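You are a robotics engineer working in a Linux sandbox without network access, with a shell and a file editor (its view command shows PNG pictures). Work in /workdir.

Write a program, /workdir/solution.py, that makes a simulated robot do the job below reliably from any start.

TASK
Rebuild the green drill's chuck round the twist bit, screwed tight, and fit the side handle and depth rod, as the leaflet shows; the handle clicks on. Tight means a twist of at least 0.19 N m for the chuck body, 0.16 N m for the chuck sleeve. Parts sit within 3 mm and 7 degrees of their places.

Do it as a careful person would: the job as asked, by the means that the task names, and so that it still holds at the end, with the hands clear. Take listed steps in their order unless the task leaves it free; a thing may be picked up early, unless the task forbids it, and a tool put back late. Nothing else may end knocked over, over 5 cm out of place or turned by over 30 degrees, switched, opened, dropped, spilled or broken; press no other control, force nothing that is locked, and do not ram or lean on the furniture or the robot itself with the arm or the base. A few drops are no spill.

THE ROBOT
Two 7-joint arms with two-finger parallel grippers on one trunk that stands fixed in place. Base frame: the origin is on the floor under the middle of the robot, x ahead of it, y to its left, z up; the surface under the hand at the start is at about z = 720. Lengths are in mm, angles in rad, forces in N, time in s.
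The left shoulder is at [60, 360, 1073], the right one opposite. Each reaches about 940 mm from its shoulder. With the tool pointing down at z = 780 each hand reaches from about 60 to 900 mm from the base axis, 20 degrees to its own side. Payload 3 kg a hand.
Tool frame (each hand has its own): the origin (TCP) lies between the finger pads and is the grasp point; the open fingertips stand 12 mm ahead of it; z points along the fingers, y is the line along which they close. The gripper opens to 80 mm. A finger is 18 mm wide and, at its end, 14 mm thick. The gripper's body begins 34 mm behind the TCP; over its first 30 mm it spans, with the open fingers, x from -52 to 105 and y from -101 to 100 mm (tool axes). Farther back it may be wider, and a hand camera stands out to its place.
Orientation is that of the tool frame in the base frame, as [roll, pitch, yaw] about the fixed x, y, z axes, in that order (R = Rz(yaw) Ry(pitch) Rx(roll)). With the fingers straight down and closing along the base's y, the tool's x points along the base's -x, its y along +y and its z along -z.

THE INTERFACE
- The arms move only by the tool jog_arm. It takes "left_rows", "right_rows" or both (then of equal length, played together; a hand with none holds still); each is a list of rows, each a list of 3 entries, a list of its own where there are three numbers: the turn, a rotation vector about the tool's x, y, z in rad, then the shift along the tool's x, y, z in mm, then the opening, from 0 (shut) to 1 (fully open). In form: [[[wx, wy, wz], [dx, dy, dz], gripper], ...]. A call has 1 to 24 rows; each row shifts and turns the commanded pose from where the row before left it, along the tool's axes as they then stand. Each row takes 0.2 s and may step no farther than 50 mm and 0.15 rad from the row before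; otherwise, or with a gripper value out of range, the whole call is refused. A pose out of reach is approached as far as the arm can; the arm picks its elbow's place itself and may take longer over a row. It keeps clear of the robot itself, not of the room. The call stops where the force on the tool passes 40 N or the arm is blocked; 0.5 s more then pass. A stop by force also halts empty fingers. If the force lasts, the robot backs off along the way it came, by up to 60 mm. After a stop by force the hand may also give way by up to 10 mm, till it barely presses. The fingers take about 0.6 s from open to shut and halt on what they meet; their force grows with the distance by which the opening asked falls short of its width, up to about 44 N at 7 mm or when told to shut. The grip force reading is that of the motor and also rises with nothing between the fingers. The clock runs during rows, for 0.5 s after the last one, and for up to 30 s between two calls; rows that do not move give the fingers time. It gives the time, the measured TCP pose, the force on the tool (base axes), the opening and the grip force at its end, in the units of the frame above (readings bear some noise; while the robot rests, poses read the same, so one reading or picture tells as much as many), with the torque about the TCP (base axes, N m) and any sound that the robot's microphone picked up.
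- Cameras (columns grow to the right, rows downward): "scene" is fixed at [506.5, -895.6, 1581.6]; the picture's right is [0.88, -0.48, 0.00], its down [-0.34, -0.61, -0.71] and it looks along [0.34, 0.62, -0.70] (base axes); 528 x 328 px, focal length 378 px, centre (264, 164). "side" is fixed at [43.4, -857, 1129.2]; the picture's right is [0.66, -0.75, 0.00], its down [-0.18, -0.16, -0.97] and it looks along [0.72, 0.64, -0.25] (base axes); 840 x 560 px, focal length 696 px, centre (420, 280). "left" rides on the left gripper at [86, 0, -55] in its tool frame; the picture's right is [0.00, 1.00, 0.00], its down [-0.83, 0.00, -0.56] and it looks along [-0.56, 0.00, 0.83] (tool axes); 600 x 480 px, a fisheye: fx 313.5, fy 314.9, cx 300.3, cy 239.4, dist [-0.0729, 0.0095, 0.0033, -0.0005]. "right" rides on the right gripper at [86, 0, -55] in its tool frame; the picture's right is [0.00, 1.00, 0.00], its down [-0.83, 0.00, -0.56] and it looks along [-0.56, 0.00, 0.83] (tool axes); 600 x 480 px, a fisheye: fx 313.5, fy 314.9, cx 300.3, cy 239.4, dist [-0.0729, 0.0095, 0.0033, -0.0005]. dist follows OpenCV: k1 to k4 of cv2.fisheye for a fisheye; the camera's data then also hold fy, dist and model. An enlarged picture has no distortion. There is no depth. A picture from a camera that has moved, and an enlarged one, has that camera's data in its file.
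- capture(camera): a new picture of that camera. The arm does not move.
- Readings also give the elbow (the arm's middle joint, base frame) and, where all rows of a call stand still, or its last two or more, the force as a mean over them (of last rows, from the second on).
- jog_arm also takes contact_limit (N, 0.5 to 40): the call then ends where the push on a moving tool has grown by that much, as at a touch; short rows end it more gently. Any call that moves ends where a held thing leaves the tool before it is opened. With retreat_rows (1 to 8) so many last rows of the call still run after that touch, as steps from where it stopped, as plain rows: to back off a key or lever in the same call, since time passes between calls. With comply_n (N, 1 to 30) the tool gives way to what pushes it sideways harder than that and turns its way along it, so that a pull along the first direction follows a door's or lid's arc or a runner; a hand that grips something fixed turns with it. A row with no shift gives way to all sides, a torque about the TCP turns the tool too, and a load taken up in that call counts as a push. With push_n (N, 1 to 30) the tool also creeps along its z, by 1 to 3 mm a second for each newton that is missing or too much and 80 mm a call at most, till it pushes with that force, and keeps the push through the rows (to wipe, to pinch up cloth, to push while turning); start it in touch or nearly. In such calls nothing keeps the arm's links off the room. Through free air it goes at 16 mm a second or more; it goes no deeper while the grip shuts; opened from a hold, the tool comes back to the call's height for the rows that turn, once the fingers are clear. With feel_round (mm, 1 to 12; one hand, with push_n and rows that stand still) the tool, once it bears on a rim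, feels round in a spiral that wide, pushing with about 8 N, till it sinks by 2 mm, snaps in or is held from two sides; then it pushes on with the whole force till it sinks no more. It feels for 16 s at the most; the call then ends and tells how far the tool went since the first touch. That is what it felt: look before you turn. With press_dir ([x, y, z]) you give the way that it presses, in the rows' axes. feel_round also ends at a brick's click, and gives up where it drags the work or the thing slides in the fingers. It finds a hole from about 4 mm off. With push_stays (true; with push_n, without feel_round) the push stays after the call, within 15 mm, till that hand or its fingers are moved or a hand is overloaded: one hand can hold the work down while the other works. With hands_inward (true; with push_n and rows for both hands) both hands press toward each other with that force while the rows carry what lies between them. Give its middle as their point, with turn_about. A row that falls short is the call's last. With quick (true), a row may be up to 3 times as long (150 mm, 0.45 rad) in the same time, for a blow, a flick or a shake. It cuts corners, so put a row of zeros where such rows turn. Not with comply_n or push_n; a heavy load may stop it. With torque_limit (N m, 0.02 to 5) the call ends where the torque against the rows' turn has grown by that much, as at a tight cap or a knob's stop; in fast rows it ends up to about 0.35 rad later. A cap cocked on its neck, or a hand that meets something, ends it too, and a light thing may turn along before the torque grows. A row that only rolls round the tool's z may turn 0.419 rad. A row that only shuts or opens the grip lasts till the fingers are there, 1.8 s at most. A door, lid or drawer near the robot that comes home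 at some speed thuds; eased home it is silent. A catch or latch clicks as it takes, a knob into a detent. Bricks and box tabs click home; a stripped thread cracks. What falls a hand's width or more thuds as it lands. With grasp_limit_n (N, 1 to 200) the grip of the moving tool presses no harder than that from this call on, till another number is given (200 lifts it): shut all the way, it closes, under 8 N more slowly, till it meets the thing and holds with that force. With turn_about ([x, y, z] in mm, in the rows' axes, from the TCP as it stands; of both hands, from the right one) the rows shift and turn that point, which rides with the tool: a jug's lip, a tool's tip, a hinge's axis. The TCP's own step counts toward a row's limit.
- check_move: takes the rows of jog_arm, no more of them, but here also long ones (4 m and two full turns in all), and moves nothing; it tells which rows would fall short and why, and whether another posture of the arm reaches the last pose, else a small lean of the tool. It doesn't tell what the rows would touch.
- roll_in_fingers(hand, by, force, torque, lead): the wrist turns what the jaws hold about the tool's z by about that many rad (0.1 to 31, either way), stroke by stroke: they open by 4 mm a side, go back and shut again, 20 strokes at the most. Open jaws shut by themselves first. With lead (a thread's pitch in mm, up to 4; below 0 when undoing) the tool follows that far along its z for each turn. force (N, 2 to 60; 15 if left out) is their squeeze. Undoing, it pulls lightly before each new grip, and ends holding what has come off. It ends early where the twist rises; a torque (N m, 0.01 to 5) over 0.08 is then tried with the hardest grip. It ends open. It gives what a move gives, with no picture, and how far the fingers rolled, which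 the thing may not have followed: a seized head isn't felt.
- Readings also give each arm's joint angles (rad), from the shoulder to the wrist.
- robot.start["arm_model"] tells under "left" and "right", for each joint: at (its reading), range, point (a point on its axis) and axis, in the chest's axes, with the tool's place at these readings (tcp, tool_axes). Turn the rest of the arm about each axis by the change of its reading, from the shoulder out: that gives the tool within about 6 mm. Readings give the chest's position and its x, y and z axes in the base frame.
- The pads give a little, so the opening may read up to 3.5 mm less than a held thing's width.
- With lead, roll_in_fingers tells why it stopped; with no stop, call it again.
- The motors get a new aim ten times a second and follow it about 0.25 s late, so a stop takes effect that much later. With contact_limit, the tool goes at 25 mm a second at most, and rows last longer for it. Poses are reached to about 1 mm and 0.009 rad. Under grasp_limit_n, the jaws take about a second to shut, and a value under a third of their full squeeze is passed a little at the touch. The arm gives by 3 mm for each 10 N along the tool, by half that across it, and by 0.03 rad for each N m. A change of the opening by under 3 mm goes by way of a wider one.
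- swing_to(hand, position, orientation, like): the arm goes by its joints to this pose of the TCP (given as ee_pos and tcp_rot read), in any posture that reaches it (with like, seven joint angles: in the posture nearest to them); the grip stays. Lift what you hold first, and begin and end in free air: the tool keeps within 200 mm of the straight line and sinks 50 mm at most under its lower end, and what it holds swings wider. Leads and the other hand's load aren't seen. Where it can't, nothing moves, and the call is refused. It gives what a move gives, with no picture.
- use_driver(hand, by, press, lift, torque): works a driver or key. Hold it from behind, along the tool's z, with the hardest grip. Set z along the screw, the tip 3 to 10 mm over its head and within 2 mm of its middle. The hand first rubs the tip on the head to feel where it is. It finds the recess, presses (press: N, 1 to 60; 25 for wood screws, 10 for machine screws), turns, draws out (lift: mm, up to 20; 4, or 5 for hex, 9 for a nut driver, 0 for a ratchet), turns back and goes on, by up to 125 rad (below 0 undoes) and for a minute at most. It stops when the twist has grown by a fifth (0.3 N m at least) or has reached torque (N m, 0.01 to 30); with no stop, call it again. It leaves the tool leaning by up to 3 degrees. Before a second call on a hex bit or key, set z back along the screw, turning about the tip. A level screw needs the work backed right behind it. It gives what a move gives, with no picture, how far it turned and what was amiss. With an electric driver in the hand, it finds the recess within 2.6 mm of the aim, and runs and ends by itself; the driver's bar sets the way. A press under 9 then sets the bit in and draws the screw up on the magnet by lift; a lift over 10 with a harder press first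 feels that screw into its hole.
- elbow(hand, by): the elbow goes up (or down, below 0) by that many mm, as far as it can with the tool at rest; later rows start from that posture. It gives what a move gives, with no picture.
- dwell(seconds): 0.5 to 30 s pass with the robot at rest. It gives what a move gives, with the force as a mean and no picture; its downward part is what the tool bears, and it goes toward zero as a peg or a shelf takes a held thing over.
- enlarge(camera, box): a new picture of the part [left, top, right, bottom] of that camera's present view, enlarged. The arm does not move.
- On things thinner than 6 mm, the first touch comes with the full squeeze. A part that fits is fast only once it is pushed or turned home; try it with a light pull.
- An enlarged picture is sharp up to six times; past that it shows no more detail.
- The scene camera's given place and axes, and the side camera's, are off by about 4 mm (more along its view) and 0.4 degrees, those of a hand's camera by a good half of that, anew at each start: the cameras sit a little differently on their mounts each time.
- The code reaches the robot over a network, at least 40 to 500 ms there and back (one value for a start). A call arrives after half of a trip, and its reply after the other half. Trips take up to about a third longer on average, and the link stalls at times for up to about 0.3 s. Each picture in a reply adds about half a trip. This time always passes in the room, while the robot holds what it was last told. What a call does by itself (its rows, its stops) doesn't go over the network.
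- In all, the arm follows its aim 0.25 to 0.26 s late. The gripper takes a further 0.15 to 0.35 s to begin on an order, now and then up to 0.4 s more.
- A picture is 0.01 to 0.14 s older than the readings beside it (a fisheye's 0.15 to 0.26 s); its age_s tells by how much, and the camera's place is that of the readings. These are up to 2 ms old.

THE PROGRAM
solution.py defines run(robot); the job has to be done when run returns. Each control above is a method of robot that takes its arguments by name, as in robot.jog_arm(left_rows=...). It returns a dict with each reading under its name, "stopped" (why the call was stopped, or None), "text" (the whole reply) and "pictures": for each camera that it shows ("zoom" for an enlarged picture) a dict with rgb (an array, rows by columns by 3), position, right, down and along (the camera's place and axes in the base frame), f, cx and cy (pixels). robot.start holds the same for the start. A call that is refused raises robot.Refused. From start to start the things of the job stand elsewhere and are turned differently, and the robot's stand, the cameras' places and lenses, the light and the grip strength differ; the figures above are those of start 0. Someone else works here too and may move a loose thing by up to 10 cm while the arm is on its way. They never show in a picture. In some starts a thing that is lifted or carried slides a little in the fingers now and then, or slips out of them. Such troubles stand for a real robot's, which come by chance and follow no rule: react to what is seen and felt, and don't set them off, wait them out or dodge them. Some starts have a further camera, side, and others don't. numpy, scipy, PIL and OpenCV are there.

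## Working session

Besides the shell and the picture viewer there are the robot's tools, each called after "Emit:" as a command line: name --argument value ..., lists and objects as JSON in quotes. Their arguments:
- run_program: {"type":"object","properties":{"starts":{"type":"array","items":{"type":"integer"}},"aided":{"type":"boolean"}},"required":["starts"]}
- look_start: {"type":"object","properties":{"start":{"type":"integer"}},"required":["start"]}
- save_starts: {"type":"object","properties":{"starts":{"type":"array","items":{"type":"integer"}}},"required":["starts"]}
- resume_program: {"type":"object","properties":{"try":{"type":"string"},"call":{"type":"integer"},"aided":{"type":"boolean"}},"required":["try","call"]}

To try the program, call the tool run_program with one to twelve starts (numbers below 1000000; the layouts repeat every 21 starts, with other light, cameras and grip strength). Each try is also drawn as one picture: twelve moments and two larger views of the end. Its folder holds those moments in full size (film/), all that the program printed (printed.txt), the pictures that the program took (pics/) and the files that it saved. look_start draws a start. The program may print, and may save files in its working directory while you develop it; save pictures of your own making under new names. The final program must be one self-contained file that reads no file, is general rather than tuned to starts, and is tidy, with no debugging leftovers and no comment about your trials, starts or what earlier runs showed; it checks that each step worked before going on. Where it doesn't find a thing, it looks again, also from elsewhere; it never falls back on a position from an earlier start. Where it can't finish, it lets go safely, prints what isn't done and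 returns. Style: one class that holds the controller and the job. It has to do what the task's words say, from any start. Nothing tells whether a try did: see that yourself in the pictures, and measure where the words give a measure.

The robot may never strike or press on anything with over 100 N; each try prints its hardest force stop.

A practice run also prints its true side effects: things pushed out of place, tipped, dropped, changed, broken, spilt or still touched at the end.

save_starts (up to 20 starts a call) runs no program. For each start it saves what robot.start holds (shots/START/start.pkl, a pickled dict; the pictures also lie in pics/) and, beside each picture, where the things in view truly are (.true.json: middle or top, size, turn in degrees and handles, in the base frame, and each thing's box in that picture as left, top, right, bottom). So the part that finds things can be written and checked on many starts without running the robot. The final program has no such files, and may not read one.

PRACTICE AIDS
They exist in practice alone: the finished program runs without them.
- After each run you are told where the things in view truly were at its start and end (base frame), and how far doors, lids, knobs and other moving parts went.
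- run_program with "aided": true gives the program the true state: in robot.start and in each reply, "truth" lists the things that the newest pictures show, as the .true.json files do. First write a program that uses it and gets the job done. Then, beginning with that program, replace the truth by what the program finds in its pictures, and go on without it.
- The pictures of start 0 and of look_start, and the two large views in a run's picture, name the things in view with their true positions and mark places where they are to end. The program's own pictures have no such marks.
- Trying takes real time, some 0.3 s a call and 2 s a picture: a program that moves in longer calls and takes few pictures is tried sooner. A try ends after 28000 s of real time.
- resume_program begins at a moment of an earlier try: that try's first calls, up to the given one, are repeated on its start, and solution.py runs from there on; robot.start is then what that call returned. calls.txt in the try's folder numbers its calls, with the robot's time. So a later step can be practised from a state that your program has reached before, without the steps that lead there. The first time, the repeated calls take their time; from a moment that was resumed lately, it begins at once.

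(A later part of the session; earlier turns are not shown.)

```bash
cd /workdir && tail -c +28980 a.py
```

```text
# ---------------------------------------------------------------- the parts

def grips(point, width, leans=(0,), yaws=(0, 180), back=PAD, final=False, rest=pose()):
    """Ways to grip a part from above when it lies as in rest. With a final one it can be put in its place."""
    return [Record(pose=inv(rest) @ tool_at(apply(rest, point), yaw * DEG, lean * DEG, back), width=width, final=final,
                   rough=False) for yaw in yaws for lean in leans]


def resting(form, up):
    """The pose of a part on the table with its direction up upward, its length along x and its middle over the origin."""
    T = pose(turn=swing(np.array(up) / np.linalg.norm(up), UP))
    T = upright(yaw=-np.arctan2(*T[1::-1, form.long_axis].round(6))) @ T
    return shifted(T, (*-apply(T, form.middle)[:2], TABLE - apply(T, form.points)[:, 2].min()))


def headings(part, P, notches=1.0):
    """The angles in degrees, so many notches apart, by which a part at the pose P can be turned to look different."""
    return [0] if part.round and abs(P[2, 2]) > 0.9 else np.arange(0, 360, notches * part.notch)


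def tips_at(p, yaw, lean):
    """A tool pose with the fingertips' lowest edge just over the point p."""
    T = tool_at((0, 0, 0), yaw * DEG, lean * DEG)
    return shifted(T, p + 0.3 * UP - apply(T, (8.5 * np.sign(lean), 0, 12.3)))


def low_grips(rest, point, width, final=False):
    """Grips on a thin part that lies in the pose rest: the fingertips reach the table beside the point."""
    poses = [inv(rest) @ tips_at((*apply(rest, point)[:2], TABLE), yaw, lean)
             for yaw in (0, 180) for lean in (-52, -30, 0, 30)]
    return [Record(pose=T, width=width, final=final and T[2, 2] < 0.1, rough=False) for T in poses]


def by_pads_only(choice, points):
    """The grips with which only the pads touch a part."""
    return [grip for grip in choice if distance(grip.pose, hand_boxes(grip.width)[2:], points) > 2]


def rough_grips(part):
    """Grips from all sides on a part as it lies. It may turn between the fingers as they shut."""
    X, found = apply(part.pose, part.skin), []
    foot = X[:, 2].min() + 1.2 * (X[:, 2].min() > TABLE + 2 * RACK_HEIGHT)
    along = np.eye(3)[part.form.long_axis] * part.form.size
    for share, yaw, lean in product((0, -0.3, 0.3), range(0, 360, 20), (-50, -25, 0, 30)):
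        point = apply(part.pose, part.form.middle + share * along)
        T = max(tips_at((*point[:2], foot), yaw, lean), tool_at(point, yaw * DEG, lean * DEG), key=lambda T: T[2, 3])
        between = apply(inv(T), X)
        width = 2 * abs(between[abs(between[:, 0]) < 14, 1]).max()
        if width < 66 and not (share and part.round and not part.long):
            found.append(Record(pose=inv(part.pose) @ T, width=width, final=False, rough=True))
    return by_pads_only(found, part.skin)


def new_part(name, form, choice, rests, stands=()):
    """rests: how it may come to lie; stands: how else it can be set down.

    A part's pose is None while it is held or lost; depth is how far it must rise to come out of a hole."""
    points, is_round, is_long = skin(form.solids, 4), form is not HANDLE and form is not JAW, form.size > 60
    return Record(name=name, form=form, skin=points, boxes=np.array([(s.min(0), s.max(0)) for s in form.solids]),
                  grips=by_pads_only(choice, points), rests=rests, stands=[*rests, *stands], round=is_round, long=is_long,
                  notch=6 if is_long else 24, spins=[upright(yaw=a * DEG) for a in range(0, 360, 10 if is_round else 360)],
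                  pose=None, depth=0.0, hole=None, seat=None, last_seen=None)


def new_parts():
    """The handle, the chuck body, the three jaws, the bit, the sleeve and the rod."""
    handle_rests = [resting(HANDLE, up) for up in (UP, (0, 0.26, -1), (0, -0.26, -1))]
    handle = grips((0, 0, 12.5), 57.5, yaws=(180, 160, 200), final=True)
    handle += grips((0, 0, 13), 57.5, (-25, 25), final=True) + grips((0, 0, 12.5), 57.5, yaws=(130, 230, 50, -50))
    handle += grips((-62, 0, 16), 30, (-29, 0, 19)) + grips((-118, 0, 16), 30, (-45, 0, 30))
    for rest in handle_rests[1:]:
        handle += grips((-75, 0, 15), 30, (-28, 0, 18), rest=rest)
    body_rests = [resting(BODY, up) for up in (UP, (1, 0, -0.175), -UP)]
    body = grips((0, 0, 23.5), 30.5, (0, 48), [0], final=True)
    body += grips((0, 0, 23.5), 30.5, (-45, -25, 25, -100, 100, -70, 70), [0]) + grips((0, 0, 5), 38.8, (130, 180, -130), [0])
    sleeve_rests = [resting(SLEEVE, up) for up in (UP, (1, 0, 0), -UP)]
    sleeve = grips((0, 0, 15), 42.5, [-52], [0], 6, True) + grips((0, 0, 16), 42.5, [38], [0], 6)
    sleeve += grips((0, 0, 14), 42.5, (-30, 0, 30, -90, 90, 130, 180, -130), [0])
    jaw_rests = [resting(JAW, up) for up in (UP, (0, 1, 0), (0, -1, 0), (-1, 0, 0), (1, 0, 0.135))]
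    jaw = grips((3, 0, 21.5), 6, final=True) + grips((4.5, 0, 22.5), 6, (-15, -8, 8, 15), final=True)
    jaw += grips((-0.9, 0, 21), 9.8, (-12, 0, 12), (90, 270))
    for rest, width in zip(jaw_rests[1:], (9.8, 9.8, 6, 6)):
        jaw += low_grips(rest, (-0.9, 0, 16.5), width)
    bit_rest, rod_rest = resting(BIT, (1, 0, 0)), resting(ROD, (1, 0, 0.055))
    bit = grips((0, 0, 72), 6, (35, 42, 50), [0], final=True) + low_grips(bit_rest, (0, 0, 66), 6, final=True)
    rod = grips((0, 0, 114), 6, (38, 45, 52), [0], final=True) + low_grips(rod_rest, (0, 0, 106), 6, final=True)
    return [new_part('side handle', HANDLE, handle, handle_rests, [resting(HANDLE, (1, 0, 0))]),
            new_part('chuck body', BODY, body, body_rests), *[new_part('chuck jaw', JAW, jaw, jaw_rests) for _ in range(3)],
            new_part('twist bit', BIT, bit, [bit_rest]), new_part('chuck sleeve', SLEEVE, sleeve, sleeve_rests),
            new_part('depth rod', ROD, rod, [rod_rest])]
```

```bash
cd /workdir && sed -n 1,430p b.py
```

```text
# ---------------------------------------------------------------- the robot at work

MOUNT = pose((85.5, 0, -55), [[0, -0.8268, -0.5624], [1, 0, 0], [0, -0.5624, 0.8268]])
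OTHER = {'right': 'left', 'left': 'right'}
HOME = {hand: tool_at((480, -380 * side, 1030)) for hand, side in SIDE.items()}
LOOKOUTS = [('right', tool_at((540, -330, 1060))), ('left', tool_at((540, 220, 1060))),
            ('right', tool_at((830, -290, 1020), 95 * DEG)), ('right', tool_at((580, -100, 1040))),
            ('left', tool_at((760, 190, 1020), -70 * DEG)), ('right', tool_at((660, -480, 1000))),
            ('left', tool_at((600, 330, 1000)))]
DETOURS = [(0, 0, 45), (0, 0, 130), (0, 0, 240), (-60, 0, 0), (-150, 0, 0), (-70, 0, 70), (-150, 0, 130), (-150, 0, 270)]


class Job:
    """Drives both arms through the job. A step that goes wrong raises RuntimeError and is tried again."""

    def __init__(self, robot):
        self.robot = robot
        self.state = dict(robot.start)
        self.at_rest = False
        self.opening = dict.fromkeys(SIDE, 80.0)
        self.mount = dict.fromkeys(SIDE, MOUNT)
        self.parts = new_parts()
        self.handle, self.body, *self.jaws, self.bit, self.sleeve, self.rod = self.parts
        self.held = self.drill = self.rack = None
        self.heard = ''
        self.bulk, self.fixtures = [], np.zeros((1, 3))
        self.troubles, self.chance = [], np.random.default_rng(0)

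    # ------------------------------------------------------------ moving

    def call(self, control, **arguments):
        """Calls a control and keeps its readings; notices when the held part is lost."""
        reply = getattr(self.robot, control)(**arguments)
        self.state.update(reply)
        self.heard += reply.get('heard') or ''
        self.at_rest = control in ('dwell', 'capture', 'enlarge')
        held = self.held
        if held and ('left the tool' in (reply.get('stopped') or '') or self.width(held.hand) < 2.5):
            self.lose(held.part, self.tool(held.hand) @ held.hold, 'slipped out of the fingers')
        return reply

    def lose(self, part, P, how):
        """Notes that a part is no longer at the pose P, and ends the step."""
        part.last_seen, part.pose, part.depth = apply(P, part.form.middle), None, 0
        self.held = None
        raise RuntimeError(f'the {part.name} {how}')

    def tool(self, hand):
        return pose(self.state[hand + '_ee_pos'], Rot.from_euler('xyz', self.state[hand + '_tcp_rot']).as_matrix())

    def width(self, hand):
        return self.state[hand + '_width']

    def jog(self, hand, steps, **options):
        """Moves by steps in the tool's own frame. Returns why it stopped, if a stop was asked for."""
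        rows = [[Rot.from_matrix(D[:3, :3]).as_rotvec().tolist(), D[:3, 3].tolist(), self.opening[hand] / 80]
                for D in steps]
        for i in range(0, len(rows), 24):
            stopped = self.call('jog_arm', **{hand + '_rows': rows[i:i + 24]}, **options)['stopped']
            if stopped and not options:
                raise RuntimeError(f'the {hand} hand met something')
            if stopped:
                return stopped
        return None

    def play(self, hand, poses, **options):
        return self.jog(hand, [inv(A) @ B for A, B in zip([self.tool(hand), *poses], poses)], **options)

    def go(self, hand, goal, step=10.0, **options):
        return self.play(hand, line(hand, self.tool(hand), goal, step, 0.06), **options)

    def lift(self, hand, by):
        self.go(hand, self.within_reach(hand, raised(self.tool(hand), by)), 8)

    def settle(self, hand, goal, within=0.6):
        """Goes to a near pose, and corrects what the joints' friction leaves over."""
        for _ in range(4):
            T = self.tool(hand)
            far, askew = gap(T, goal)
            if np.linalg.norm((T - goal)[:2, 3]) < within and far < 2 and askew < 0.5 * DEG:
                break
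            self.go(hand, shifted(goal, 0.4 * (T - goal)[:3, 3]) if far < 2.5 else goal)

    def grip(self, hand, width, squeeze=200):
        self.opening[hand] = min(width, 80.0)
        self.jog(hand, [pose()], grasp_limit_n=squeeze)
        return self.width(hand)

    def press(self, hand, force, **options):
        self.jog(hand, [pose()] * 4, push_n=force, press_dir=(-self.tool(hand)[2, :3]).tolist(), **options)

    def obstacles(self, but=None):
        """Points on all things but one part. What that part lies on is drawn lower, as the fingers may reach it."""
        standing = [part for part in self.parts if part.pose is not None and part is not but]
        X = np.vstack([self.fixtures, *[apply(part.pose, part.skin) for part in standing]])
        if but and but.pose is not None:
            X[abs(X[:, 2] + 1 - apply(but.pose, but.skin)[:, 2].min()) < 1.5, 2] -= LEAST_ROOM
        return X

    def ground(self, X):
        """How far over the table a thing would lie at the points X: more on the two boards, nan past the edge."""
        height = np.where(apply(inv(self.drill), X)[..., 1] > TABLE_EDGE, 0, np.nan)
        for P, board in ((self.drill, PLATE), (self.rack, RACK_BULK)):
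            at = apply(inv(P), X)[..., :2]
            height[((at > board[0, :2]) & (at < board[-1, :2])).all(-1)] = np.ptp(board[:, 2])
        return height

    def off_lane(self, P, part):
        """The shift that brings a part at the pose P over the open strip of the table."""
        return (LANE - apply(inv(self.drill) @ P, part.form.middle)[1]) * self.drill[:3, 1]

    def shoulder(self, hand):
        return np.array(self.robot.start['arm_model'][hand]['point'][0])

    def postures(self, hand, poses):
        return postures(self.robot.start['arm_model'][hand], self.state['chest position'], hand, poses)

    def reachable(self, hand, poses):
        """The tool poses, each leaned away from the shoulder if the arm would not reach it otherwise."""
        out = (np.array(poses)[:, :3, 3] - self.shoulder(hand)) * (1, 1, 0)
        axes = np.cross(out, UP) / np.linalg.norm(out, axis=1, keepdims=True)
        leaned = np.array([[turned(T, T[:3, 3], a * DEG * axis) for a in (0, 3, 6, 10, 15)] for T, axis in zip(poses, axes)])
        good = self.postures(hand, np.vstack(leaned))[0].reshape(len(poses), -1) > 0.1
        return list(leaned[np.arange(len(poses)), good.argmax(1)])

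    def within_reach(self, hand, T):
        return self.reachable(hand, [T])[0]

    def clearance(self, hand, poses, width, points, laden=True):
        """The room round the arm and its load at each tool pose (-1: out of reach), and the joints' spare."""
        spare, joints = self.postures(hand, poses)
        rooms, boxes, tree = np.full(len(poses), -1.0), hand_boxes(width), cKDTree(points[::3])
        for i in np.flatnonzero(spare >= 0):
            arm = np.vstack([np.linspace(joints[i, 4], end, 6) for end in (apply(poses[i], (0, 0, -207)), joints[i, 3])])
            rooms[i] = min(room(poses[i], boxes, points), max(0, tree.query(arm, distance_upper_bound=90)[0].min() - 62))
            if laden and self.held and self.held.hand == hand:
                rooms[i] = min(rooms[i], room(poses[i] @ self.held.hold, self.held.part.boxes, points))
        return rooms, spare

    def travel(self, hand, goal, alone=True):
        """Goes to a pose by a route that keeps clear of everything; the other hand makes way first.

        A part is carried over the open table rather than over other things."""
        if alone:
            self.park(OTHER[hand])
        ends, points = [self.tool(hand), goal], self.obstacles()
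        held = self.held if self.held and self.held.hand == hand else None
        width = self.width(hand) if held else self.opening[hand]
        nodes = [shifted(T, by) for T in ends for by in (*DETOURS, -50 * T[:3, 2])]
        if held:
            nodes += [shifted(T, self.off_lane(T @ held.hold, held.part) + by * UP) for T in ends for by in (0, 45)]
        nodes = ends + self.reachable(hand, nodes)
        rooms = self.clearance(hand, nodes, width, points)[0]
        nodes = ends + [T for T, free in zip(nodes[2:], rooms[2:]) if free >= LEAST_ROOM]

        def length(A, B):
            d = split(hand, B) - split(hand, A)
            plain = 50 + max(np.linalg.norm(d[:3]), 300 * np.linalg.norm(d[3:]))
            if not held:
                return plain
            aside = np.linspace(*[self.off_lane(T @ held.hold, held.part) for T in (A, B)], 9)
            return plain * (1 + 2 * np.clip(np.linalg.norm(aside, axis=1) / 40 - 1, 0, 1).mean())

        def cost(A, B):
            poses = line(hand, A, B, 14, 0.1)
            free = self.clearance(hand, poses, width, points)[0]
            wanted = [min(20, *(r + 0.15 * gap(T, end)[0] for r, end in zip(rooms, ends))) for T in poses]
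            if free.min() < min(1, rooms[0]):
                return np.inf
            return 30 * np.maximum(wanted - free - 1, 0).sum()

        route = cheapest_route(nodes, length, cost)
        if route is None:
            raise RuntimeError(f'the {hand} hand has no free way')
        self.play(hand, [T for A, B in zip([ends[0], *route], route) for T in line(hand, A, B, 47, 0.14, eased=True)])
        far, askew = gap(self.tool(hand), goal)
        if far > 10 or askew > 4 * DEG:
            raise RuntimeError(f'the {hand} hand fell short of its aim')

    def park(self, hand):
        """Takes a hand home and lets its elbow come back to the middle."""
        if gap(self.tool(hand), HOME[hand])[0] > 15:
            self.travel(hand, HOME[hand], alone=False)
            if abs(self.state[hand + '_joint angles'][2]) > 0.3:
                self.call('swing_to', hand=hand, position=HOME[hand][:3, 3].tolist(), orientation=[np.pi, 0, np.pi],
                          like=[0, -0.2, 0, 2.4, 0, 0.9, 0])

    # ------------------------------------------------------------ seeing

    def picture(self, hand, control, **arguments):
        if not self.at_rest:
            self.call('dwell', seconds=0.5)
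        T = self.tool(hand)
        picture = self.call(control, camera=hand, **arguments)['pictures']['zoom' if arguments else hand]
        return view_of(picture, T @ self.mount[hand], [apply(T, s) for s in finger_solids(self.width(hand))])

    def zoom(self, hand, X, margin=6.0):
        """Enlarged views of the points X: one, or one of each end if they spread far."""
        lens = view_of(self.robot.start['pictures'][hand], self.tool(hand) @ self.mount[hand])
        uv = project(lens, X)
        along = uv[:, np.ptp(uv, axis=0).argmax()]
        along = along - along.min()
        groups = [uv] if along.max() < 220 else [uv[along < 0.42 * along.max()], uv[along > 0.58 * along.max()]]
        views = []
        for uv in groups:
            half = np.ptp(uv, axis=0).max() / 2 + margin * lens.f[0] / np.linalg.norm(X.mean(0) - lens.camera[:3, 3])
            half = np.clip(half, 45, 200)
            middle = np.clip((uv.min(0) + uv.max(0)) / 2, half, np.array(lens.log.shape[1::-1]) - half)
            views.append(self.picture(hand, 'enlarge', box=[int(v) for v in (*(middle - half), *(middle + half))]))
        return views

    def calibrate(self, hand):
        """Finds how the hand's camera sits on its mount from the edges of the fingers."""
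        for width in (56, 48, 64):
            fingers = [finger_edges(self.grip(hand, width), side) for side in (-1, 1)]
            T, form = self.tool(hand), shape(marks=fingers)
            views = [view for E in fingers for view in self.zoom(hand, apply(T, E[:, :3]))]
            for view in views:
                view.hiders = []
            guess = search(views, form, [T], 0.7, *(views[0].camera[:3, :3] * (5, 5, 10)).T)
            seen, share = fit(views, form, guess, [4] * 3 + [0.003] * 3, T, (1.5, 1, 0.6, 0.4, 0.3, 0.2, 0.2))
            if share > 0.55:
                self.mount[hand] = inv(seen) @ views[0].camera
                return
            self.go(hand, shifted(T, (-20, 0, 0)))
        raise RuntimeError(f"the {hand} hand's camera does not show its fingers")

    def measure(self, hand, form, P, span, yaws=(0,), height=0.3):
        """The pose of a thing that stands within span of the pose P, and how well it is borne out."""
        X = apply(P, skin(form.solids, 5) if form.solids else form.points)
        views = self.zoom(hand, X[X[:, 2] > P[2, 3] + form.floor], span + 2)
        P = search_level(views, form, P, max(0.45, span / 11), span, yaws)
        return fit(views, form, P, (3, 3, height, 0, 0, 0.1 if len(yaws) > 1 else 0))

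    def side_views(self, X, landmark, P):
        """The free hand's views of the points X over the drill, set right by a landmark at the pose P."""
        hand = OTHER[self.held.hand]
        self.opening[hand] = 80.0
        self.travel(hand, tool_at(self.drill[:3, 3] + (0, -270 * SIDE[hand], 110), SIDE[hand] * 90 * DEG, 25 * DEG), False)
        views = self.zoom(hand, apply(P, landmark.points))
        across = views[0].camera[:3, 0]
        seen = search(views, landmark, [P], 0.6, 4 * across, 4 * UP)
        seen, share = fit(views, landmark, seen, (3, 0.03, 3, 0, 0, 0), upright(P[:3, 3], yaw_of(views[0].camera)))
        views = self.zoom(hand, X, 20)
        for view in views:
            view.camera = shifted(view.camera, (P - seen)[:3, 3] * (share > 0.5))
        return views

    def check_hold(self, *landmark):
        """Measures how the held part sits in the fingers; with a landmark, from the side as well."""
        held = self.held
        T, form = self.tool(held.hand), held.part.form
        X = apply(T @ held.hold, held.part.skin)
        views = (self.side_views(X, *landmark) if landmark else []) + self.zoom(held.hand, X)
        down = T[:3, 1] * T[2, 1] - UP
        down /= np.linalg.norm(down)
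        pads = pose(apply(T, (0, 0, PAD)), np.c_[np.cross(T[:3, 1], down), T[:3, 1], down])
        grain = max(0.5, form.step / 2)
        notch = 3 * grain / np.linalg.norm(X - pads[:3, 3], axis=1).max()
        fits = []
        for slide, span, turn in ((0, 1.5, 0), (6, 9, 6 * DEG), (6, 9, 24 * DEG)):
            turns = notch * np.arange(-round(turn / notch), round(turn / notch) + 1)
            starts = [shifted(turned(T @ held.hold, pads[:3, 3], a * T[:3, 1]), slide * down) for a in turns]
            P = search(views, form, starts, grain, (0.5 + 0.15 * span) * pads[:3, 0], span * down)
            P, share = fit(views, form, P, (0.5, 0.4, 3, 0.03, 0.04, 0.03), pads)
            fits.append((share - 0.05 * len(fits), inv(T) @ P))
            if share > 0.75:
                break
        share, hold = max(fits, key=lambda entry: entry[0])
        if share > 0.45:
            held.hold = hold

    def sightings(self, view, part, rests):
        """The poses in which a wide view may show a part, the likeliest first and no two at one place."""
        bulk = self.bulk + [apply(p.pose, s) for p in self.parts if p.pose is not None for s in p.form.solids]
        bulk += [apply(self.drill, lathe((7, -203), at=at)) for at in PLATE_SCREWS]
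        bulk += [apply(self.rack, lathe((6.5, 0), at=at[:2])) for at in HOLES + RACK_SCREWS]
        starts = [P for rest in rests for P in yawed(part.form, rest, headings(part, rest))]
        found = patches(view, part.form, starts, bulk, self.ground(CHART))
        places = np.array([apply(P, part.form.middle)[:2] for _, P in found]).reshape(-1, 2)
        merit = np.array([score for score, _ in found])
        if part.last_seen is not None:
            merit -= np.minimum(np.linalg.norm(places - part.last_seen[:2], axis=1), 250) / 700
        while np.isfinite(merit).any():
            best = merit.argmax()
            yield found[best][1]
            merit[np.linalg.norm(places - places[best], axis=1) < 10 + 0.3 * part.form.size] = -np.inf

    def spot(self, hand, part, view):
        """Looks for a part that stands upright in a wide view, which the hand has just taken."""
        for P in islice(self.sightings(view, part, part.rests[:1]), 3):
            P, share = self.measure(hand, part.form, P, 13, [0] if part.round else range(-8, 9, 2))
            if share > 0.6:
                part.pose = P
                return

    def near_views(self, X, margin):
        """Enlarged views of the points X from near, and from two sides if there is room."""
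        place, points, options = X.mean(0), self.obstacles(), []
        tree = cKDTree(points[np.linalg.norm(points - place, axis=1) > 22])
        for hand in SIDE:
            aims = list(product(SIDE[hand] * np.arange(-90, 181, 30) * DEG, (0, 60), (65, 130, 220)))
            poses = self.reachable(hand, [tool_at(apply(upright(place, yaw), (-back, 0, up)), yaw) for yaw, back, up in aims])
            for (yaw, back, up), T, free, spare in zip(aims, poses, *self.clearance(hand, poses, 80, points)):
                sight = np.linspace(apply(T @ MOUNT, (0, 0, 0)), place, 30)
                if free > 10 and spare > 0.05 and tree.query(sight)[0].min() > 7:
                    cost = up + back + 30 * abs(yaw) + 0.2 * abs(place[1] + 360 * SIDE[hand]) + 10 / spare
                    options.append(Record(hand=hand, pose=T, yaw=yaw, cost=cost))
        views = []
        for _ in range(min(2, len(options))):
            best = min(options, key=lambda option: option.cost)
            self.opening[best.hand] = 80.0
            self.travel(best.hand, best.pose)
            views += self.zoom(best.hand, X, margin)
            for option in options:
                option.cost += 300 * max(0, 1.2 - abs(wrap(option.yaw - best.yaw))) + 100 * (option.hand != best.hand)
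        return views

    def inspect(self, part, P):
        """Looks from near whether a part lies about at the pose P."""
        views = self.near_views(apply(P, part.skin), 20)
        for propped in (False, True)[:1 + part.long]:
            if views and part.pose is None:
                part.pose = recognise(views, part, P, propped)

    def look_into(self, part, nest):
        """Looks whether a part has dropped into its hole in the rack or onto its seat, and how deep."""
        form, high = sunk(part.form, nest.hidden), min(nest.depth, 24)
        X = apply(nest.pose, part.skin[part.skin[:, 2] > form.floor])
        views = self.near_views(np.vstack([X, X + high * UP]), 8)
        play = 1.0 if nest.hidden else 4.0
        turns = product([0], (0, -9, -18, -27), range(-18, 19, 6)) if part is self.handle else [(0, 0, 0)]
        starts = [nest.pose @ pose(high / 2 * UP, DEG * np.array(turn)) for turn in turns]
        if views:
            P = search(views, form, starts, play / 2, *np.diag((play, play, high / 2 + 1)))
            reaches = np.geomspace(1.2 * play, 0.4, 6)
            P, share = fit(views, form, P, (play, play, 2, 0.03 * play, 0.03 * play, 0.1 * (not part.round)), reaches=reaches)
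            print('into',share,P[:3,3]-nest.pose[:3,3])
            if share > 0.55:
                part.pose, part.depth = P, max(1.0, nest.depth - (P - nest.pose)[2, 3])
        if part.pose is None and part.form is JAW and nest is part.seat:
            self.inspect(part, raised(self.body.pose, BODY_TOP))

    def look_over(self, part, hand, T, tried):
        """Looks over the table from a lookout, then closely at the likeliest places not yet tried."""
        if self.clearance(hand, [T], 0, self.obstacles())[0][0] < 15:
            return
        self.opening[hand] = 0.0
        self.travel(hand, T)
        for P in islice(self.sightings(self.picture(hand, 'capture'), part, part.rests), 2):
            place = apply(P, part.form.middle)
            if part.pose is None and all(np.linalg.norm(place - other) > 12 for other in tried):
                tried.append(place)
                self.inspect(part, P)

    def locate(self, part):
        """Looks for a part in one place after another, the nearest to where it was last seen first."""
        lookouts, tried, near, far = LOOKOUTS[2:] + LOOKOUTS[:2], [], [], []
        if part.last_seen is not None:
            x, y, _ = part.last_seen
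            lookouts = [('right' if y < 0 else 'left', tool_at((np.clip(x - 100, 500, 620), y, 930))), *LOOKOUTS]
            for nest in filter(None, (part.hole, part.seat)):
                off = np.linalg.norm((apply(nest.pose, part.form.middle) - part.last_seen)[:2])
                (near if off < 30 else far).append(partial(self.look_into, part, nest))
        for look in near + [partial(self.look_over, part, *lookout, tried) for lookout in lookouts] + far:
            look()
            if part.pose is not None:
                return
        raise RuntimeError(f'the {part.name} is nowhere to be seen')

    def find_fixtures(self, views):
        """Finds the drill by its green, the rack by the rod's red stop, and the leaflet behind them."""
        near = strongest(views, TABLE + 50, (-1, 1, 0), 25)
        drill = search_level(views, DRILL, upright((*near[:2], TABLE + NOSE_HEIGHT)), 5, 90, range(0, 360, 5))
        drill, drill_share = fit(views, DRILL, drill, (5, 5, 0, 0, 0, 0.1), reaches=(5, 4, 3, 2))
        near = strongest(views[1:], TABLE + RACK_HEIGHT + 7, (1, -1, 0), 4)
        starts = [upright(near - 7 * UP, a * DEG) @ pose((-60, -25, 0)) for a in range(0, 360, 3)]
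        rack = search(views[1:], RACK, starts, 2.5, (7, 0, 0), (0, 7, 0))
        rack, rack_share = fit(views[1:], RACK, rack, (3, 3, 0, 0, 0, 0.05), reaches=(3, 2, 2))
        if drill_share < 0.62 or rack_share < 0.65:
            return False
        scene = self.robot.start['pictures']['scene']
        scene = [view_of(scene, pose(scene['position'], np.transpose([scene[k] for k in ('right', 'down', 'along')])))]
        starts = [drill @ upright((200, 170, -NOSE_HEIGHT), a * DEG) for a in range(-24, 25, 4)]
        leaflet = search(scene, LEAFLET, starts, 9, 350 * drill[:3, 0], 110 * drill[:3, 1])
        leaflet = fit(scene, LEAFLET, leaflet, (10, 10, 3, 0, 0, 0.1), reaches=(20, 12, 12))[0]
        self.drill, self.rack = drill, rack
        self.bulk = [apply(drill, s) for s in DRILL_BULK] + [apply(rack, BURR), apply(leaflet, LEAFLET_BULK)]
        boards = [apply(drill, PLATE) - 3 * UP, apply(rack, RACK_BULK) - 3 * UP]
        self.fixtures = np.vstack([skin(self.bulk[:-1] + boards, 6), skin(self.bulk[-1:], 12) - 12 * leaflet[:3, 1]])
        return True

    def look_closely(self, hand, name, form, P, height):
        """The exact pose of a fixture, from that height over it."""
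        self.opening[hand] = 80.0
        for yaw in (0, 60, -45):
            self.travel(hand, self.within_reach(hand, tool_at(P[:3, 3] + height * UP, SIDE[hand] * yaw * DEG)))
            seen, share = self.measure(hand, form, P, 6, (0, -1, 1), height=0.5)
            if share > 0.55:
                return seen
        raise RuntimeError(f'the {name} is not to be seen from near')

    def survey(self):
        """Finds everything on the table."""
        for hand in SIDE:
            self.calibrate(hand)
        for aside in ((0, 0, 0), (40, 70, -10), (-30, -70, 0)):
            views = []
            for hand, T in LOOKOUTS[:2]:
                self.opening[hand] = 0.0
                self.play(hand, line(hand, self.tool(hand), shifted(T, aside), 47, 0.14, eased=True))
                views.append(self.picture(hand, 'capture'))
            if self.find_fixtures(views):
                break
        else:
            raise RuntimeError('the drill and the rack are not to be seen')
        racked = list(zip([*self.jaws, self.bit, self.rod], HOLES))
        for part, hole in racked:
            part.pose, part.depth = self.rack @ pose(hole), -hole[2]
        for ((hand, _), view), part in product(zip(LOOKOUTS, views), self.parts):
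            if part.pose is None:
                self.spot(hand, part, view)
        for part in self.parts:
            if part.pose is None:
                self.locate(part)
        self.rack = self.look_closely('left', 'rack', RACK, self.rack, 115)
        for part, hole in racked:
            part.pose = self.rack @ pose(hole)
```

```bash
cd /workdir && sed -n 431,850p b.py
```

```text
            part.hole = Record(pose=part.pose, hidden=part.depth, depth=part.depth)
        self.drill = self.look_closely('right', "drill's spindle", NOSE, self.drill, 50)

    # ------------------------------------------------------------ taking and carrying

    def ways(self, part, places, margin, rises, choice):
        """The grips out of choice that are within reach and have room on a part at each of the places."""
        points, found = self.obstacles(part), []
        for hand, grip in product(SIDE, choice):
            options = [(i, P @ spin) for (i, P), spin in product(enumerate(places), part.spins[:1 if grip.rough else None])]
            options = [(i, P) for i, P in options if (P @ grip.pose)[2, 2] < 0.1
                       and abs((P @ grip.pose)[2, 1]) < (0.1 if part.round else 0.35)]
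            if options:
                poses = [raised(P @ grip.pose, by) for _, P in options for by in rises]
                checked = self.clearance(hand, poses, grip.width + margin, points, laden=False)
                rooms, spare = np.reshape(checked, (2, len(options), -1)).min(2)
                for (i, P), T, free, slack in zip(options, poses[::len(rises)], rooms, spare):
                    if free >= LEAST_ROOM and slack > 0.02:
                        cost = 3 / free + 0.05 / slack + 0.05 * abs(wrist_yaw(hand, T)) + T[2, 2] + 1
                        cost += 0.3 * min(len(self.troubles), 3) * self.chance.random() + grip.rough * grip.width / 50
                        found.append(Record(hand=hand, grip=grip, key=(hand, id(grip)), index=i, place=P, cost=cost))
        return found

    def free_places(self, part, rests):
        """Poses in which a part can be set down in front of the drill, where both hands reach it."""
        tree = cKDTree(self.obstacles(part)[:, :2])
        spots = apply(self.drill, list(product(range(-300, 150, 25), (-130, -155, -180), [0]))) * (1, 1, 0)
        merit = np.minimum(tree.query(spots[:, :2])[0], 0.5 * part.form.size + 90)
        spot = spots[np.argmax(merit - 0.2 * abs(spots[:, 1]) - 0.3 * abs(apply(inv(self.drill), spots)[:, 1] - LANE))]
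        places = [shifted(P, spot) for rest in rests for P in yawed(part.form, rest, headings(part, rest, 30 / part.notch))]
        return [P for P in places if tree.query(apply(P, part.skin)[:, :2])[0].min() > 12
                and apply(inv(self.drill) @ P, part.skin)[:, 1].min() > TABLE_EDGE + 15]

    def plan(self, part, goal):
        """The next grip on a part, if there is one, and where it leads: to the goal, or to the table on the way there."""
        rises = (0, *self.rises(part))
        picks = self.ways(part, [part.pose], 22, rises, part.grips)
        ends = self.ways(part, [goal], 10, (6, 18), [grip for grip in part.grips if grip.final])
        as_it_lies = resting(part.form, part.pose[2, :3])
        rests = [rest for rest in part.stands if rest[2, 2] > min(0.9, part.pose[2, 2] + 0.5)]
        rests += [as_it_lies] * int(part.pose[2, 2] < 0.9)
        stops = None
        for leg in range(4 if picks else 0):
            best = {way.key: way for way in sorted(ends, key=lambda way: -way.cost)}
            pairs = [(pick, best[pick.key]) for pick in picks if pick.key in best]
            if pairs:
                return *min(pairs, key=lambda pair: pair[0].cost + pair[1].cost), leg == 0
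            stops = stops or self.ways(part, self.free_places(part, rests), 22, (0, 45), part.grips)
            onward = {}
            for way in stops:
                if way.key in best:
                    onward[way.index] = min(onward.get(way.index, np.inf), way.cost + best[way.key].cost)
            ends = [Record(**{**vars(way), 'cost': way.cost + onward[way.index]}) for way in stops if way.index in onward]
        places = self.free_places(part, [as_it_lies])
        for pick in sorted(self.ways(part, [part.pose], 14, rises, rough_grips(part)), key=lambda way: way.cost):
            ends = [end for end in self.ways(part, places, 14, (2, 45), [pick.grip]) if end.hand == pick.hand]
            if ends:
                return pick, min(ends, key=lambda end: end.cost), False
        return None

    def way_out(self, part):
        """The level shift that brings a part, without meeting anything, to a more open place within easier reach."""
        points, X = self.obstacles(part), apply(part.pose, part.skin)[::3, :2]
        tree, least, found = cKDTree(points[:, :2]), min(2, distance(part.pose, part.boxes, points)) - 1.5, {}
        for yaw in np.arange(0, 360, 10) * DEG:
            for length in range(0, 201, 10):
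                shift = length * upright(yaw=yaw)[:3, 0]
                P = shifted(part.pose, shift)
                if distance(P, part.boxes, points) < least:
                    break
                free = min(tree.query(X + shift[:2])[0].min(), 70)
                far = min(np.linalg.norm(X.mean(0) + (shift - self.shoulder(hand))[:2]) for hand in SIDE)
                found[free - max(far, 760) - 0.3 * np.linalg.norm(self.off_lane(P, part)) - 0.05 * length] = shift
        return found[max(found)]

    def fingertip_on(self, part, shift):
        """The hand and the tool's pose with which one fingertip has most room to draw a part by the shift."""
        X, points, found = apply(part.pose, part.skin), self.obstacles(part), {}
        top = X[X[:, 2] > X[:, 2].max() - 1].mean(0)
        poses = [tips_at(top, yaw, lean) @ pose((0, side, 0))
                 for yaw, lean, side in product(range(0, 360, 15), (-45, -22, 0, 22), (-47, 47))]
        for hand in SIDE:
            path = [shifted(T, share * shift) for T in poses for share in (0, 0.25, 0.5, 1)]
            rooms, spare = np.reshape(self.clearance(hand, path, 80, points), (2, len(poses), -1)).min(2)
            found.update({3 / free + 0.05 / slack + T[2, 2]: (hand, T)
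                          for T, free, slack in zip(poses, rooms, spare) if free > LEAST_ROOM and slack > 0.02})
        if part.depth or not shift.any() or not found:
            raise RuntimeError(f'the {part.name} cannot be reached where it lies')
        return found[min(found)]

    def drag(self, part):
        """Draws a part that cannot be gripped into the open, with one fingertip pressed on its top."""
        shift = self.way_out(part)
        hand, T = self.fingertip_on(part, shift)
        self.opening[hand] = 80.0
        self.travel(hand, raised(T, 20))
        self.go(hand, raised(T, -7), 1.5, contact_limit=2)
        touched = abs(self.tool(hand) - T)[2, 3] < 4
        if touched:
            self.go(hand, shifted(self.tool(hand), shift), 6, push_n=4, press_dir=(-T[2, :3]).tolist())
        self.lift(hand, 25)
        self.lose(part, shifted(part.pose, shift * touched), 'had to be drawn into the open')

    @staticmethod
    def rises(part):
        """How far over its grip a hand halts before it takes a part, and how far it then lifts the part."""
        return (14, part.depth + 14) if part.depth else (32, 45)

    def take(self, part, way, end, last_leg):
        """Grips a part; a loose one is measured once more first."""
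        hand, grip, rise = way.hand, way.grip, self.rises(part)[0]
        self.opening[hand] = min(grip.width + (14 if grip.rough else 22), 80.0)
        self.travel(hand, raised(way.place @ grip.pose, rise))
        part.pose = way.place
        if not part.depth:
            yaws = (0, -3, 3, -6, 6)[:len(headings(part, part.pose))]
            part.pose, share = self.measure(hand, part.form, way.place, 7, yaws)
            if share < 0.5:
                self.lose(part, way.place, 'is not where it was')
        T = part.pose @ grip.pose
        self.settle(hand, raised(T, rise))
        if lowest(T, hand_boxes(grip.width)[:2]) < TABLE + self.ground(apply(T, (0, 0, 12))) + 1:
            self.go(hand, raised(T, 4), 5, contact_limit=5)
            self.go(hand, raised(T, -2), 0.8, contact_limit=2)
        else:
            self.go(hand, T, 5, contact_limit=5)
        least = 3 if grip.rough else max(3, grip.width - 4.5)
        if gap(self.tool(hand), T)[0] > 3 or not least < self.grip(hand, 0) < grip.width + 2:
            self.lose(part, part.pose, 'does not come between the fingers')
        hold = pose((inv(self.tool(hand)) @ T)[:3, 3] * (1, 0, 1)) @ inv(grip.pose)
        self.held = Record(hand=hand, part=part, grip=grip, hold=hold, place=end.place, last_leg=last_leg)
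        self.heard, part.pose, part.depth = '', None, 0

    def hover(self, rise, *landmark):
        """Carries the held part to that height over its place; checks over the open table how it sits in the fingers."""
        held = self.held
        P = raised(held.place, rise)
        if not held.last_leg:
            stop = P @ inv(held.hold)
        else:
            stop = P @ inv(held.hold) if landmark else self.tool(held.hand)
            aside = self.off_lane(stop @ held.hold, held.part)
            stop = shifted(stop, aside * (np.linalg.norm(aside) > 55))
            rooms = self.clearance(held.hand, [raised(stop, by) for by in (0, 45, 130)], held.grip.width, self.obstacles())[0]
            stop = raised(stop, (0, 45, 130)[np.argmax(rooms > 6)]) if rooms.max() > 6 else P @ inv(held.hold)
        if gap(stop, self.tool(held.hand))[0] > 1:
            self.travel(held.hand, self.within_reach(held.hand, stop))
        if not held.grip.rough:
            self.check_hold(*landmark)
        if held.last_leg:
            self.travel(held.hand, self.within_reach(held.hand, P @ inv(held.hold)))
        return held.hand, held.place @ inv(held.hold)

    def let_go(self, margin, rise):
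        """Opens the fingers and takes the hand up; the part stays at its place."""
        held, self.held = self.held, None
        held.part.pose = held.place
        self.grip(held.hand, held.grip.width + margin)
        self.lift(held.hand, rise)

    def set_down(self):
        """Stands the held part on the table."""
        hand, T = self.hover(45)
        self.go(hand, raised(T, 6), 5, contact_limit=4)
        self.go(hand, raised(T, -4), 0.8, contact_limit=2)
        off = (self.tool(hand) - T)[:3, 3]
        if off[2] > 4.5:
            raise RuntimeError(f'something lies where the {self.held.part.name} was to stand')
        held = self.held
        held.place = shifted(held.place, off * (1, 1, 0))
        self.let_go(14 if held.grip.rough else 22, 32)
        if held.grip.rough:
            self.lose(held.part, held.place, 'had to be moved into the open')

    def fetch(self, part, seat, hidden, rise, *landmark):
        """Brings a part to rise over its seat, in which that much of it will be hidden.

        Returns the hand and the tool's pose at the seat."""
        part.seat, held = Record(pose=seat, hidden=hidden, depth=rise - 14), self.held
        if held and held.last_leg:
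            ends = [end for end in self.ways(part, [seat], 10, (6, 18), [held.grip]) if end.hand == held.hand]
            held.place = min(ends, key=lambda end: end.cost, default=held).place
        for _ in range(6):
            if not self.held:
                step, lift, plan = 4 if part.depth else 10, self.rises(part)[1], self.plan(part, seat)
                if plan is None:
                    self.drag(part)
                self.take(part, *plan)
                self.go(self.held.hand, raised(self.tool(self.held.hand), lift), step)
            if self.held.last_leg:
                return self.hover(rise, *landmark)
            self.set_down()
        raise RuntimeError(f'the {part.name} does not come into the right grip')

    # ------------------------------------------------------------ joining

    def insert(self, hand, T, depth, wide, short=3.0):
        """Lowers the held part by depth into its seat at the tool pose T, feeling round where it meets a rim."""
        self.settle(hand, raised(T, depth + 4), 0.4)
        self.go(hand, raised(T, -3), 2, contact_limit=3)
        if self.tool(hand)[2, 3] > T[2, 3] + short:
            self.press(hand, 8)
        for _ in range(3):
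            before = self.tool(hand)[2, 3]
            if before < T[2, 3] + short:
                return
            self.press(hand, 8, feel_round=wide)
            if self.tool(hand)[2, 3] > before - 1.5:
                break
        if self.tool(hand)[2, 3] > T[2, 3] + short:
            raise RuntimeError(f'the {self.held.part.name} does not go in')

    def stroke(self, first, last):
        """The right wrist's yaws at the ends of a stroke, given in degrees from the line from shoulder to chuck."""
        out = self.drill[:2, 3] - self.shoulder('right')[:2]
        return np.arctan2(out[1], out[0]) + first * DEG, np.arctan2(out[1], out[0]) + last * DEG

    def turn(self, hand, grip, by, step, pitch=0.0, **options):
        """Turns the hand round the axis of the part that it would hold with that grip, following a thread."""
        rows = int(abs(by) / step) + 1
        onward = upright(pitch * by / rows / 2 / np.pi * UP, by / rows)
        return self.jog(hand, [inv(grip.pose) @ onward @ grip.pose] * rows, **options)

    def tighten(self, hand, grip, axis, last, torque):
        """Turns on in ever smaller steps. Tells whether the twist has come up to torque."""
        self.grip(hand, 0)
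        twists = [0.0]
        while len(twists) < 30 and wrist_yaw(hand, self.tool(hand)) > last:
            turn = np.clip((torque - twists[-1]) / 2.5, 0.015, 0.06)
            self.jog(hand, [inv(grip.pose) @ upright(yaw=-turn) @ grip.pose, pose(), pose()])
            lever = (self.tool(hand)[:3, 3] - axis) / 1000
            twists.append(abs(self.state[hand + '_moment'][2] + np.cross(lever, self.state[hand + '_ft_force'])[2]))
            if min(twists[-2:]) > torque or min(twists[-8:]) > 0.8 * torque:
                return True
            if len(twists) > 6 and max(twists[-3:]) < 0.25 * torque:
                break
        return False

    def screw(self, part, seat, pitch, stroke, step, torque):
        """Screws a part that stands on its thread down to the height seat, stroke by stroke, and tightens it."""
        hand, grip, axis = 'right', part.grips[0], part.pose[:3, 3].copy()
        first, last = stroke
        self.opening[hand] = grip.width + 18
        self.travel(hand, self.within_reach(hand, upright(axis + 30 * UP, first) @ grip.pose))
        self.go(hand, upright(axis, first) @ grip.pose, 5, contact_limit=5)
        for _ in range(int(1.6 * (axis[2] - seat) / pitch * 2 * np.pi / (first - last)) + 4):
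            self.settle(hand, upright(axis, first) @ grip.pose, 0.8)
            self.grip(hand, 0, 26)
            stopped = self.turn(hand, grip, last - first, step, pitch, torque_limit=0.5 * torque)
            axis[2] = max(seat, axis[2] - (first - wrist_yaw(hand, self.tool(hand))) * pitch / 2 / np.pi)
            part.pose = upright(axis)
            if stopped and self.tighten(hand, grip, axis, last - 5 * DEG, torque):
                self.grip(hand, grip.width + 18)
                self.lift(hand, 35)
                part.pose = upright((*axis[:2], seat))
                return
            self.grip(hand, grip.width + 12)
            self.turn(hand, grip, first - wrist_yaw(hand, self.tool(hand)), step)
        raise RuntimeError(f'the {part.name} does not come tight')

    def sits(self, hand, part):
        """Tells whether pictures show a part in its seat, neither higher nor lower, and notes how it is turned."""
        P, form = part.pose, sunk(part.form, part.seat.hidden)
        X = apply(P, part.skin[part.skin[:, 2] > form.floor])
        starts = [P @ upright(2.5 * UP, a * DEG) for a in ([0] if part.round else range(-3, 4))]
        for _ in range(3):
            views = self.zoom(hand, X, 8)
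            seen = search(views, form, starts, 0.5, 1.5 * views[0].camera[:3, 0], 4.5 * UP)
            about = upright(P[:3, 3], yaw_of(views[0].camera))
            seen, share = fit(views, form, seen, (1, 0.03, 3, 0.005, 0.005, 0.02), about)
            if share > 0.45 and abs(seen[2, 3] - P[2, 3]) < 2.5:
                part.pose = upright(P[:3, 3], yaw_of(seen))
                return True
            self.lift(hand, 15)
        return False

    def leave(self, margin, rise):
        """Lets go of the held part and checks that it stays in its seat."""
        hand, part = self.held.hand, self.held.part
        self.let_go(margin, rise)
        if not self.sits(hand, part):
            self.lose(part, part.pose, 'does not stay in its place')

    # ------------------------------------------------------------ the steps

    def rake_sleeve(self, rod):
        """If no hand can grip the sleeve, draws it out with the rod set into its hole, and puts the rod back."""
        sleeve = self.sleeve
        if not self.ways(sleeve, [sleeve.pose], 22, (0, 45), sleeve.grips):
            shift = self.way_out(sleeve)
            onward = shift / max(1, np.linalg.norm(shift))
            hook = pose(raised(sleeve.pose, 29)[:3, 3], 13 * DEG * np.cross(UP, onward)) @ pose((0, 0, -7))
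            if self.held or self.plan(rod, hook):
                hand, T = self.fetch(rod, hook, 0, 45)
                self.settle(hand, raised(T, 22), 1)
                if self.go(hand, T, 3, contact_limit=4) and gap(self.tool(hand), T)[0] > 7:
                    raise RuntimeError('the depth rod does not go into the chuck sleeve')
                self.go(hand, shifted(T, shift), 6)
                sleeve.pose = shifted(sleeve.pose, shift - 6 * onward)
                self.lift(hand, 30)
        if self.held:
            hand, T = self.fetch(rod, rod.hole.pose, rod.hole.hidden, 45)
            self.insert(hand, T, 30, 3, short=5)
            self.leave(16, 20)
            rod.depth = rod.hole.depth
        rod.seat = None

    def fit_handle(self, handle):
        hand, T = self.fetch(handle, self.drill @ pose((0, 0, -21.6)), 0, 52)
        self.heard = ''
        self.insert(hand, T, 22, 3, short=10)
        self.press(hand, 15)
        if 'snap' not in self.heard:
            self.press(hand, 30)
        if self.tool(hand)[2, 3] > T[2, 3] + 2.5:
            raise RuntimeError('the side handle does not click on')
        self.leave(20, 45)

    def set_body(self, body):
        hand, T = self.fetch(body, upright(self.drill[:3, 3] + 9.3 * UP), 0, 23)
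        self.insert(hand, T, 8, 3, short=4.4)
        self.leave(18, 30)

    def screw_body(self, body):
        self.screw(body, self.drill[2, 3] + 4.2, 1.27, self.stroke(185, -88), 0.3, 0.3)
        seen, share = self.measure('right', FACE, body.pose, 1.5, range(0, 120, 4), height=0.7)
        if share < 0.6:
            raise RuntimeError('the chuck body does not sit in its place')
        body.pose = seen

    def fit_jaw(self, jaw):
        number = [other is jaw for other in self.jaws].index(True)
        slot = self.body.pose @ upright(yaw=number * 120 * DEG) @ pose((SLOT, 0, BODY_TOP - SLOT_DEPTH))
        hand, T = self.fetch(jaw, slot, SLOT_DEPTH, 42)
        self.insert(hand, raised(T, 3), 12, 2, short=5)
        self.leave(9, 25)

    def fit_bit(self, bit):
        hand, T = self.fetch(bit, raised(self.body.pose, BODY_TOP - SLOT_DEPTH), 33, 46, BODY, self.body.pose)
        self.insert(hand, T, 32, 3, short=5)
        self.press(hand, 10)
        self.leave(16, 20)

    def set_sleeve(self, sleeve):
        hand, T = self.fetch(sleeve, raised(self.body.pose, 16), 0, 104)
        self.settle(hand, raised(T, 100), 1)
        self.go(hand, raised(T, 40), 5, contact_limit=5)
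        self.insert(hand, T, 34, 3, short=4)
        self.leave(18, 30)

    def screw_sleeve(self, sleeve):
        self.screw(sleeve, self.body.pose[2, 3] + 11.5, 1.5, self.stroke(192, 117), 0.14, 0.26)
        if not self.sits('right', sleeve):
            raise RuntimeError('the chuck sleeve does not sit in its place')

    def fit_rod(self, rod):
        hand, T = self.fetch(rod, self.handle.pose @ pose((LUG, 0, RING_TOP - 30)), 29, 45, SLEEVE, self.sleeve.pose)
        self.insert(hand, T, 30, 3, short=5)
        self.press(hand, 10)
        self.leave(16, 20)

    def back_off(self):
        """Takes the hands up until they are clear of everything; an empty one opens first."""
        for hand in SIDE:
            if not self.held and gap(self.tool(hand), HOME[hand])[0] > 15:
                self.grip(hand, self.width(hand) + 10)
            for _ in range(8):
                if self.clearance(hand, [self.tool(hand)], self.width(hand), self.obstacles())[0][0] > LEAST_ROOM + 2:
                    break
                self.go(hand, raised(self.tool(hand), 15), 5, contact_limit=15)

    def recover(self, part):
        """Finds a lost part. Tells whether it has dropped into its seat and needs no push."""
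        self.locate(part)
        far = gap(part.pose, part.seat.pose)[0] if part.seat else np.inf
        if far > 2.5 or part.pose[2, 2] < np.cos(4 * DEG) or part is self.handle:
            return False
        part.pose, part.depth = part.seat.pose, 0
        return True

    def attempt(self, step, *parts):
        """Does a step, with fresh tries after a trouble. Returns what went wrong last, if it stays undone."""
        self.troubles = []
        for _ in range(16):
            try:
                if self.troubles:
                    self.back_off()
                if not any(part.pose is None and not self.held and self.recover(part) for part in parts):
                    step(*parts)
                return None
            except (RuntimeError, self.robot.Refused) as error:
                trouble = str(error)
                print(f'Trouble: {trouble}.')
                self.troubles.append(trouble)
                if 'slipped' not in trouble and self.troubles.count(trouble) == 4:
                    break
        return trouble

    def finish(self):
        for hand in SIDE:
            self.park(hand)

    def run(self):
        left = [(self.rake_sleeve, self.rod), (self.fit_handle, self.handle), (self.set_body, self.body),
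                (self.screw_body, self.body), *[(self.fit_jaw, jaw) for jaw in self.jaws], (self.fit_bit, self.bit),
                (self.set_sleeve, self.sleeve), (self.screw_sleeve, self.sleeve), (self.fit_rod, self.rod)]
        trouble = self.attempt(self.survey)
        while left and not trouble:
            trouble = self.attempt(*left[0])
            left = left if trouble else left[1:]
        self.attempt(self.finish)
        if trouble:
            print(f"Not fitted: {', '.join(dict.fromkeys(part.name for _, part in left))}; {trouble}.")
        else:
            print('The chuck is rebuilt and tight; the side handle and the depth rod are on.')


def run(robot):
    Job(robot).run()
```

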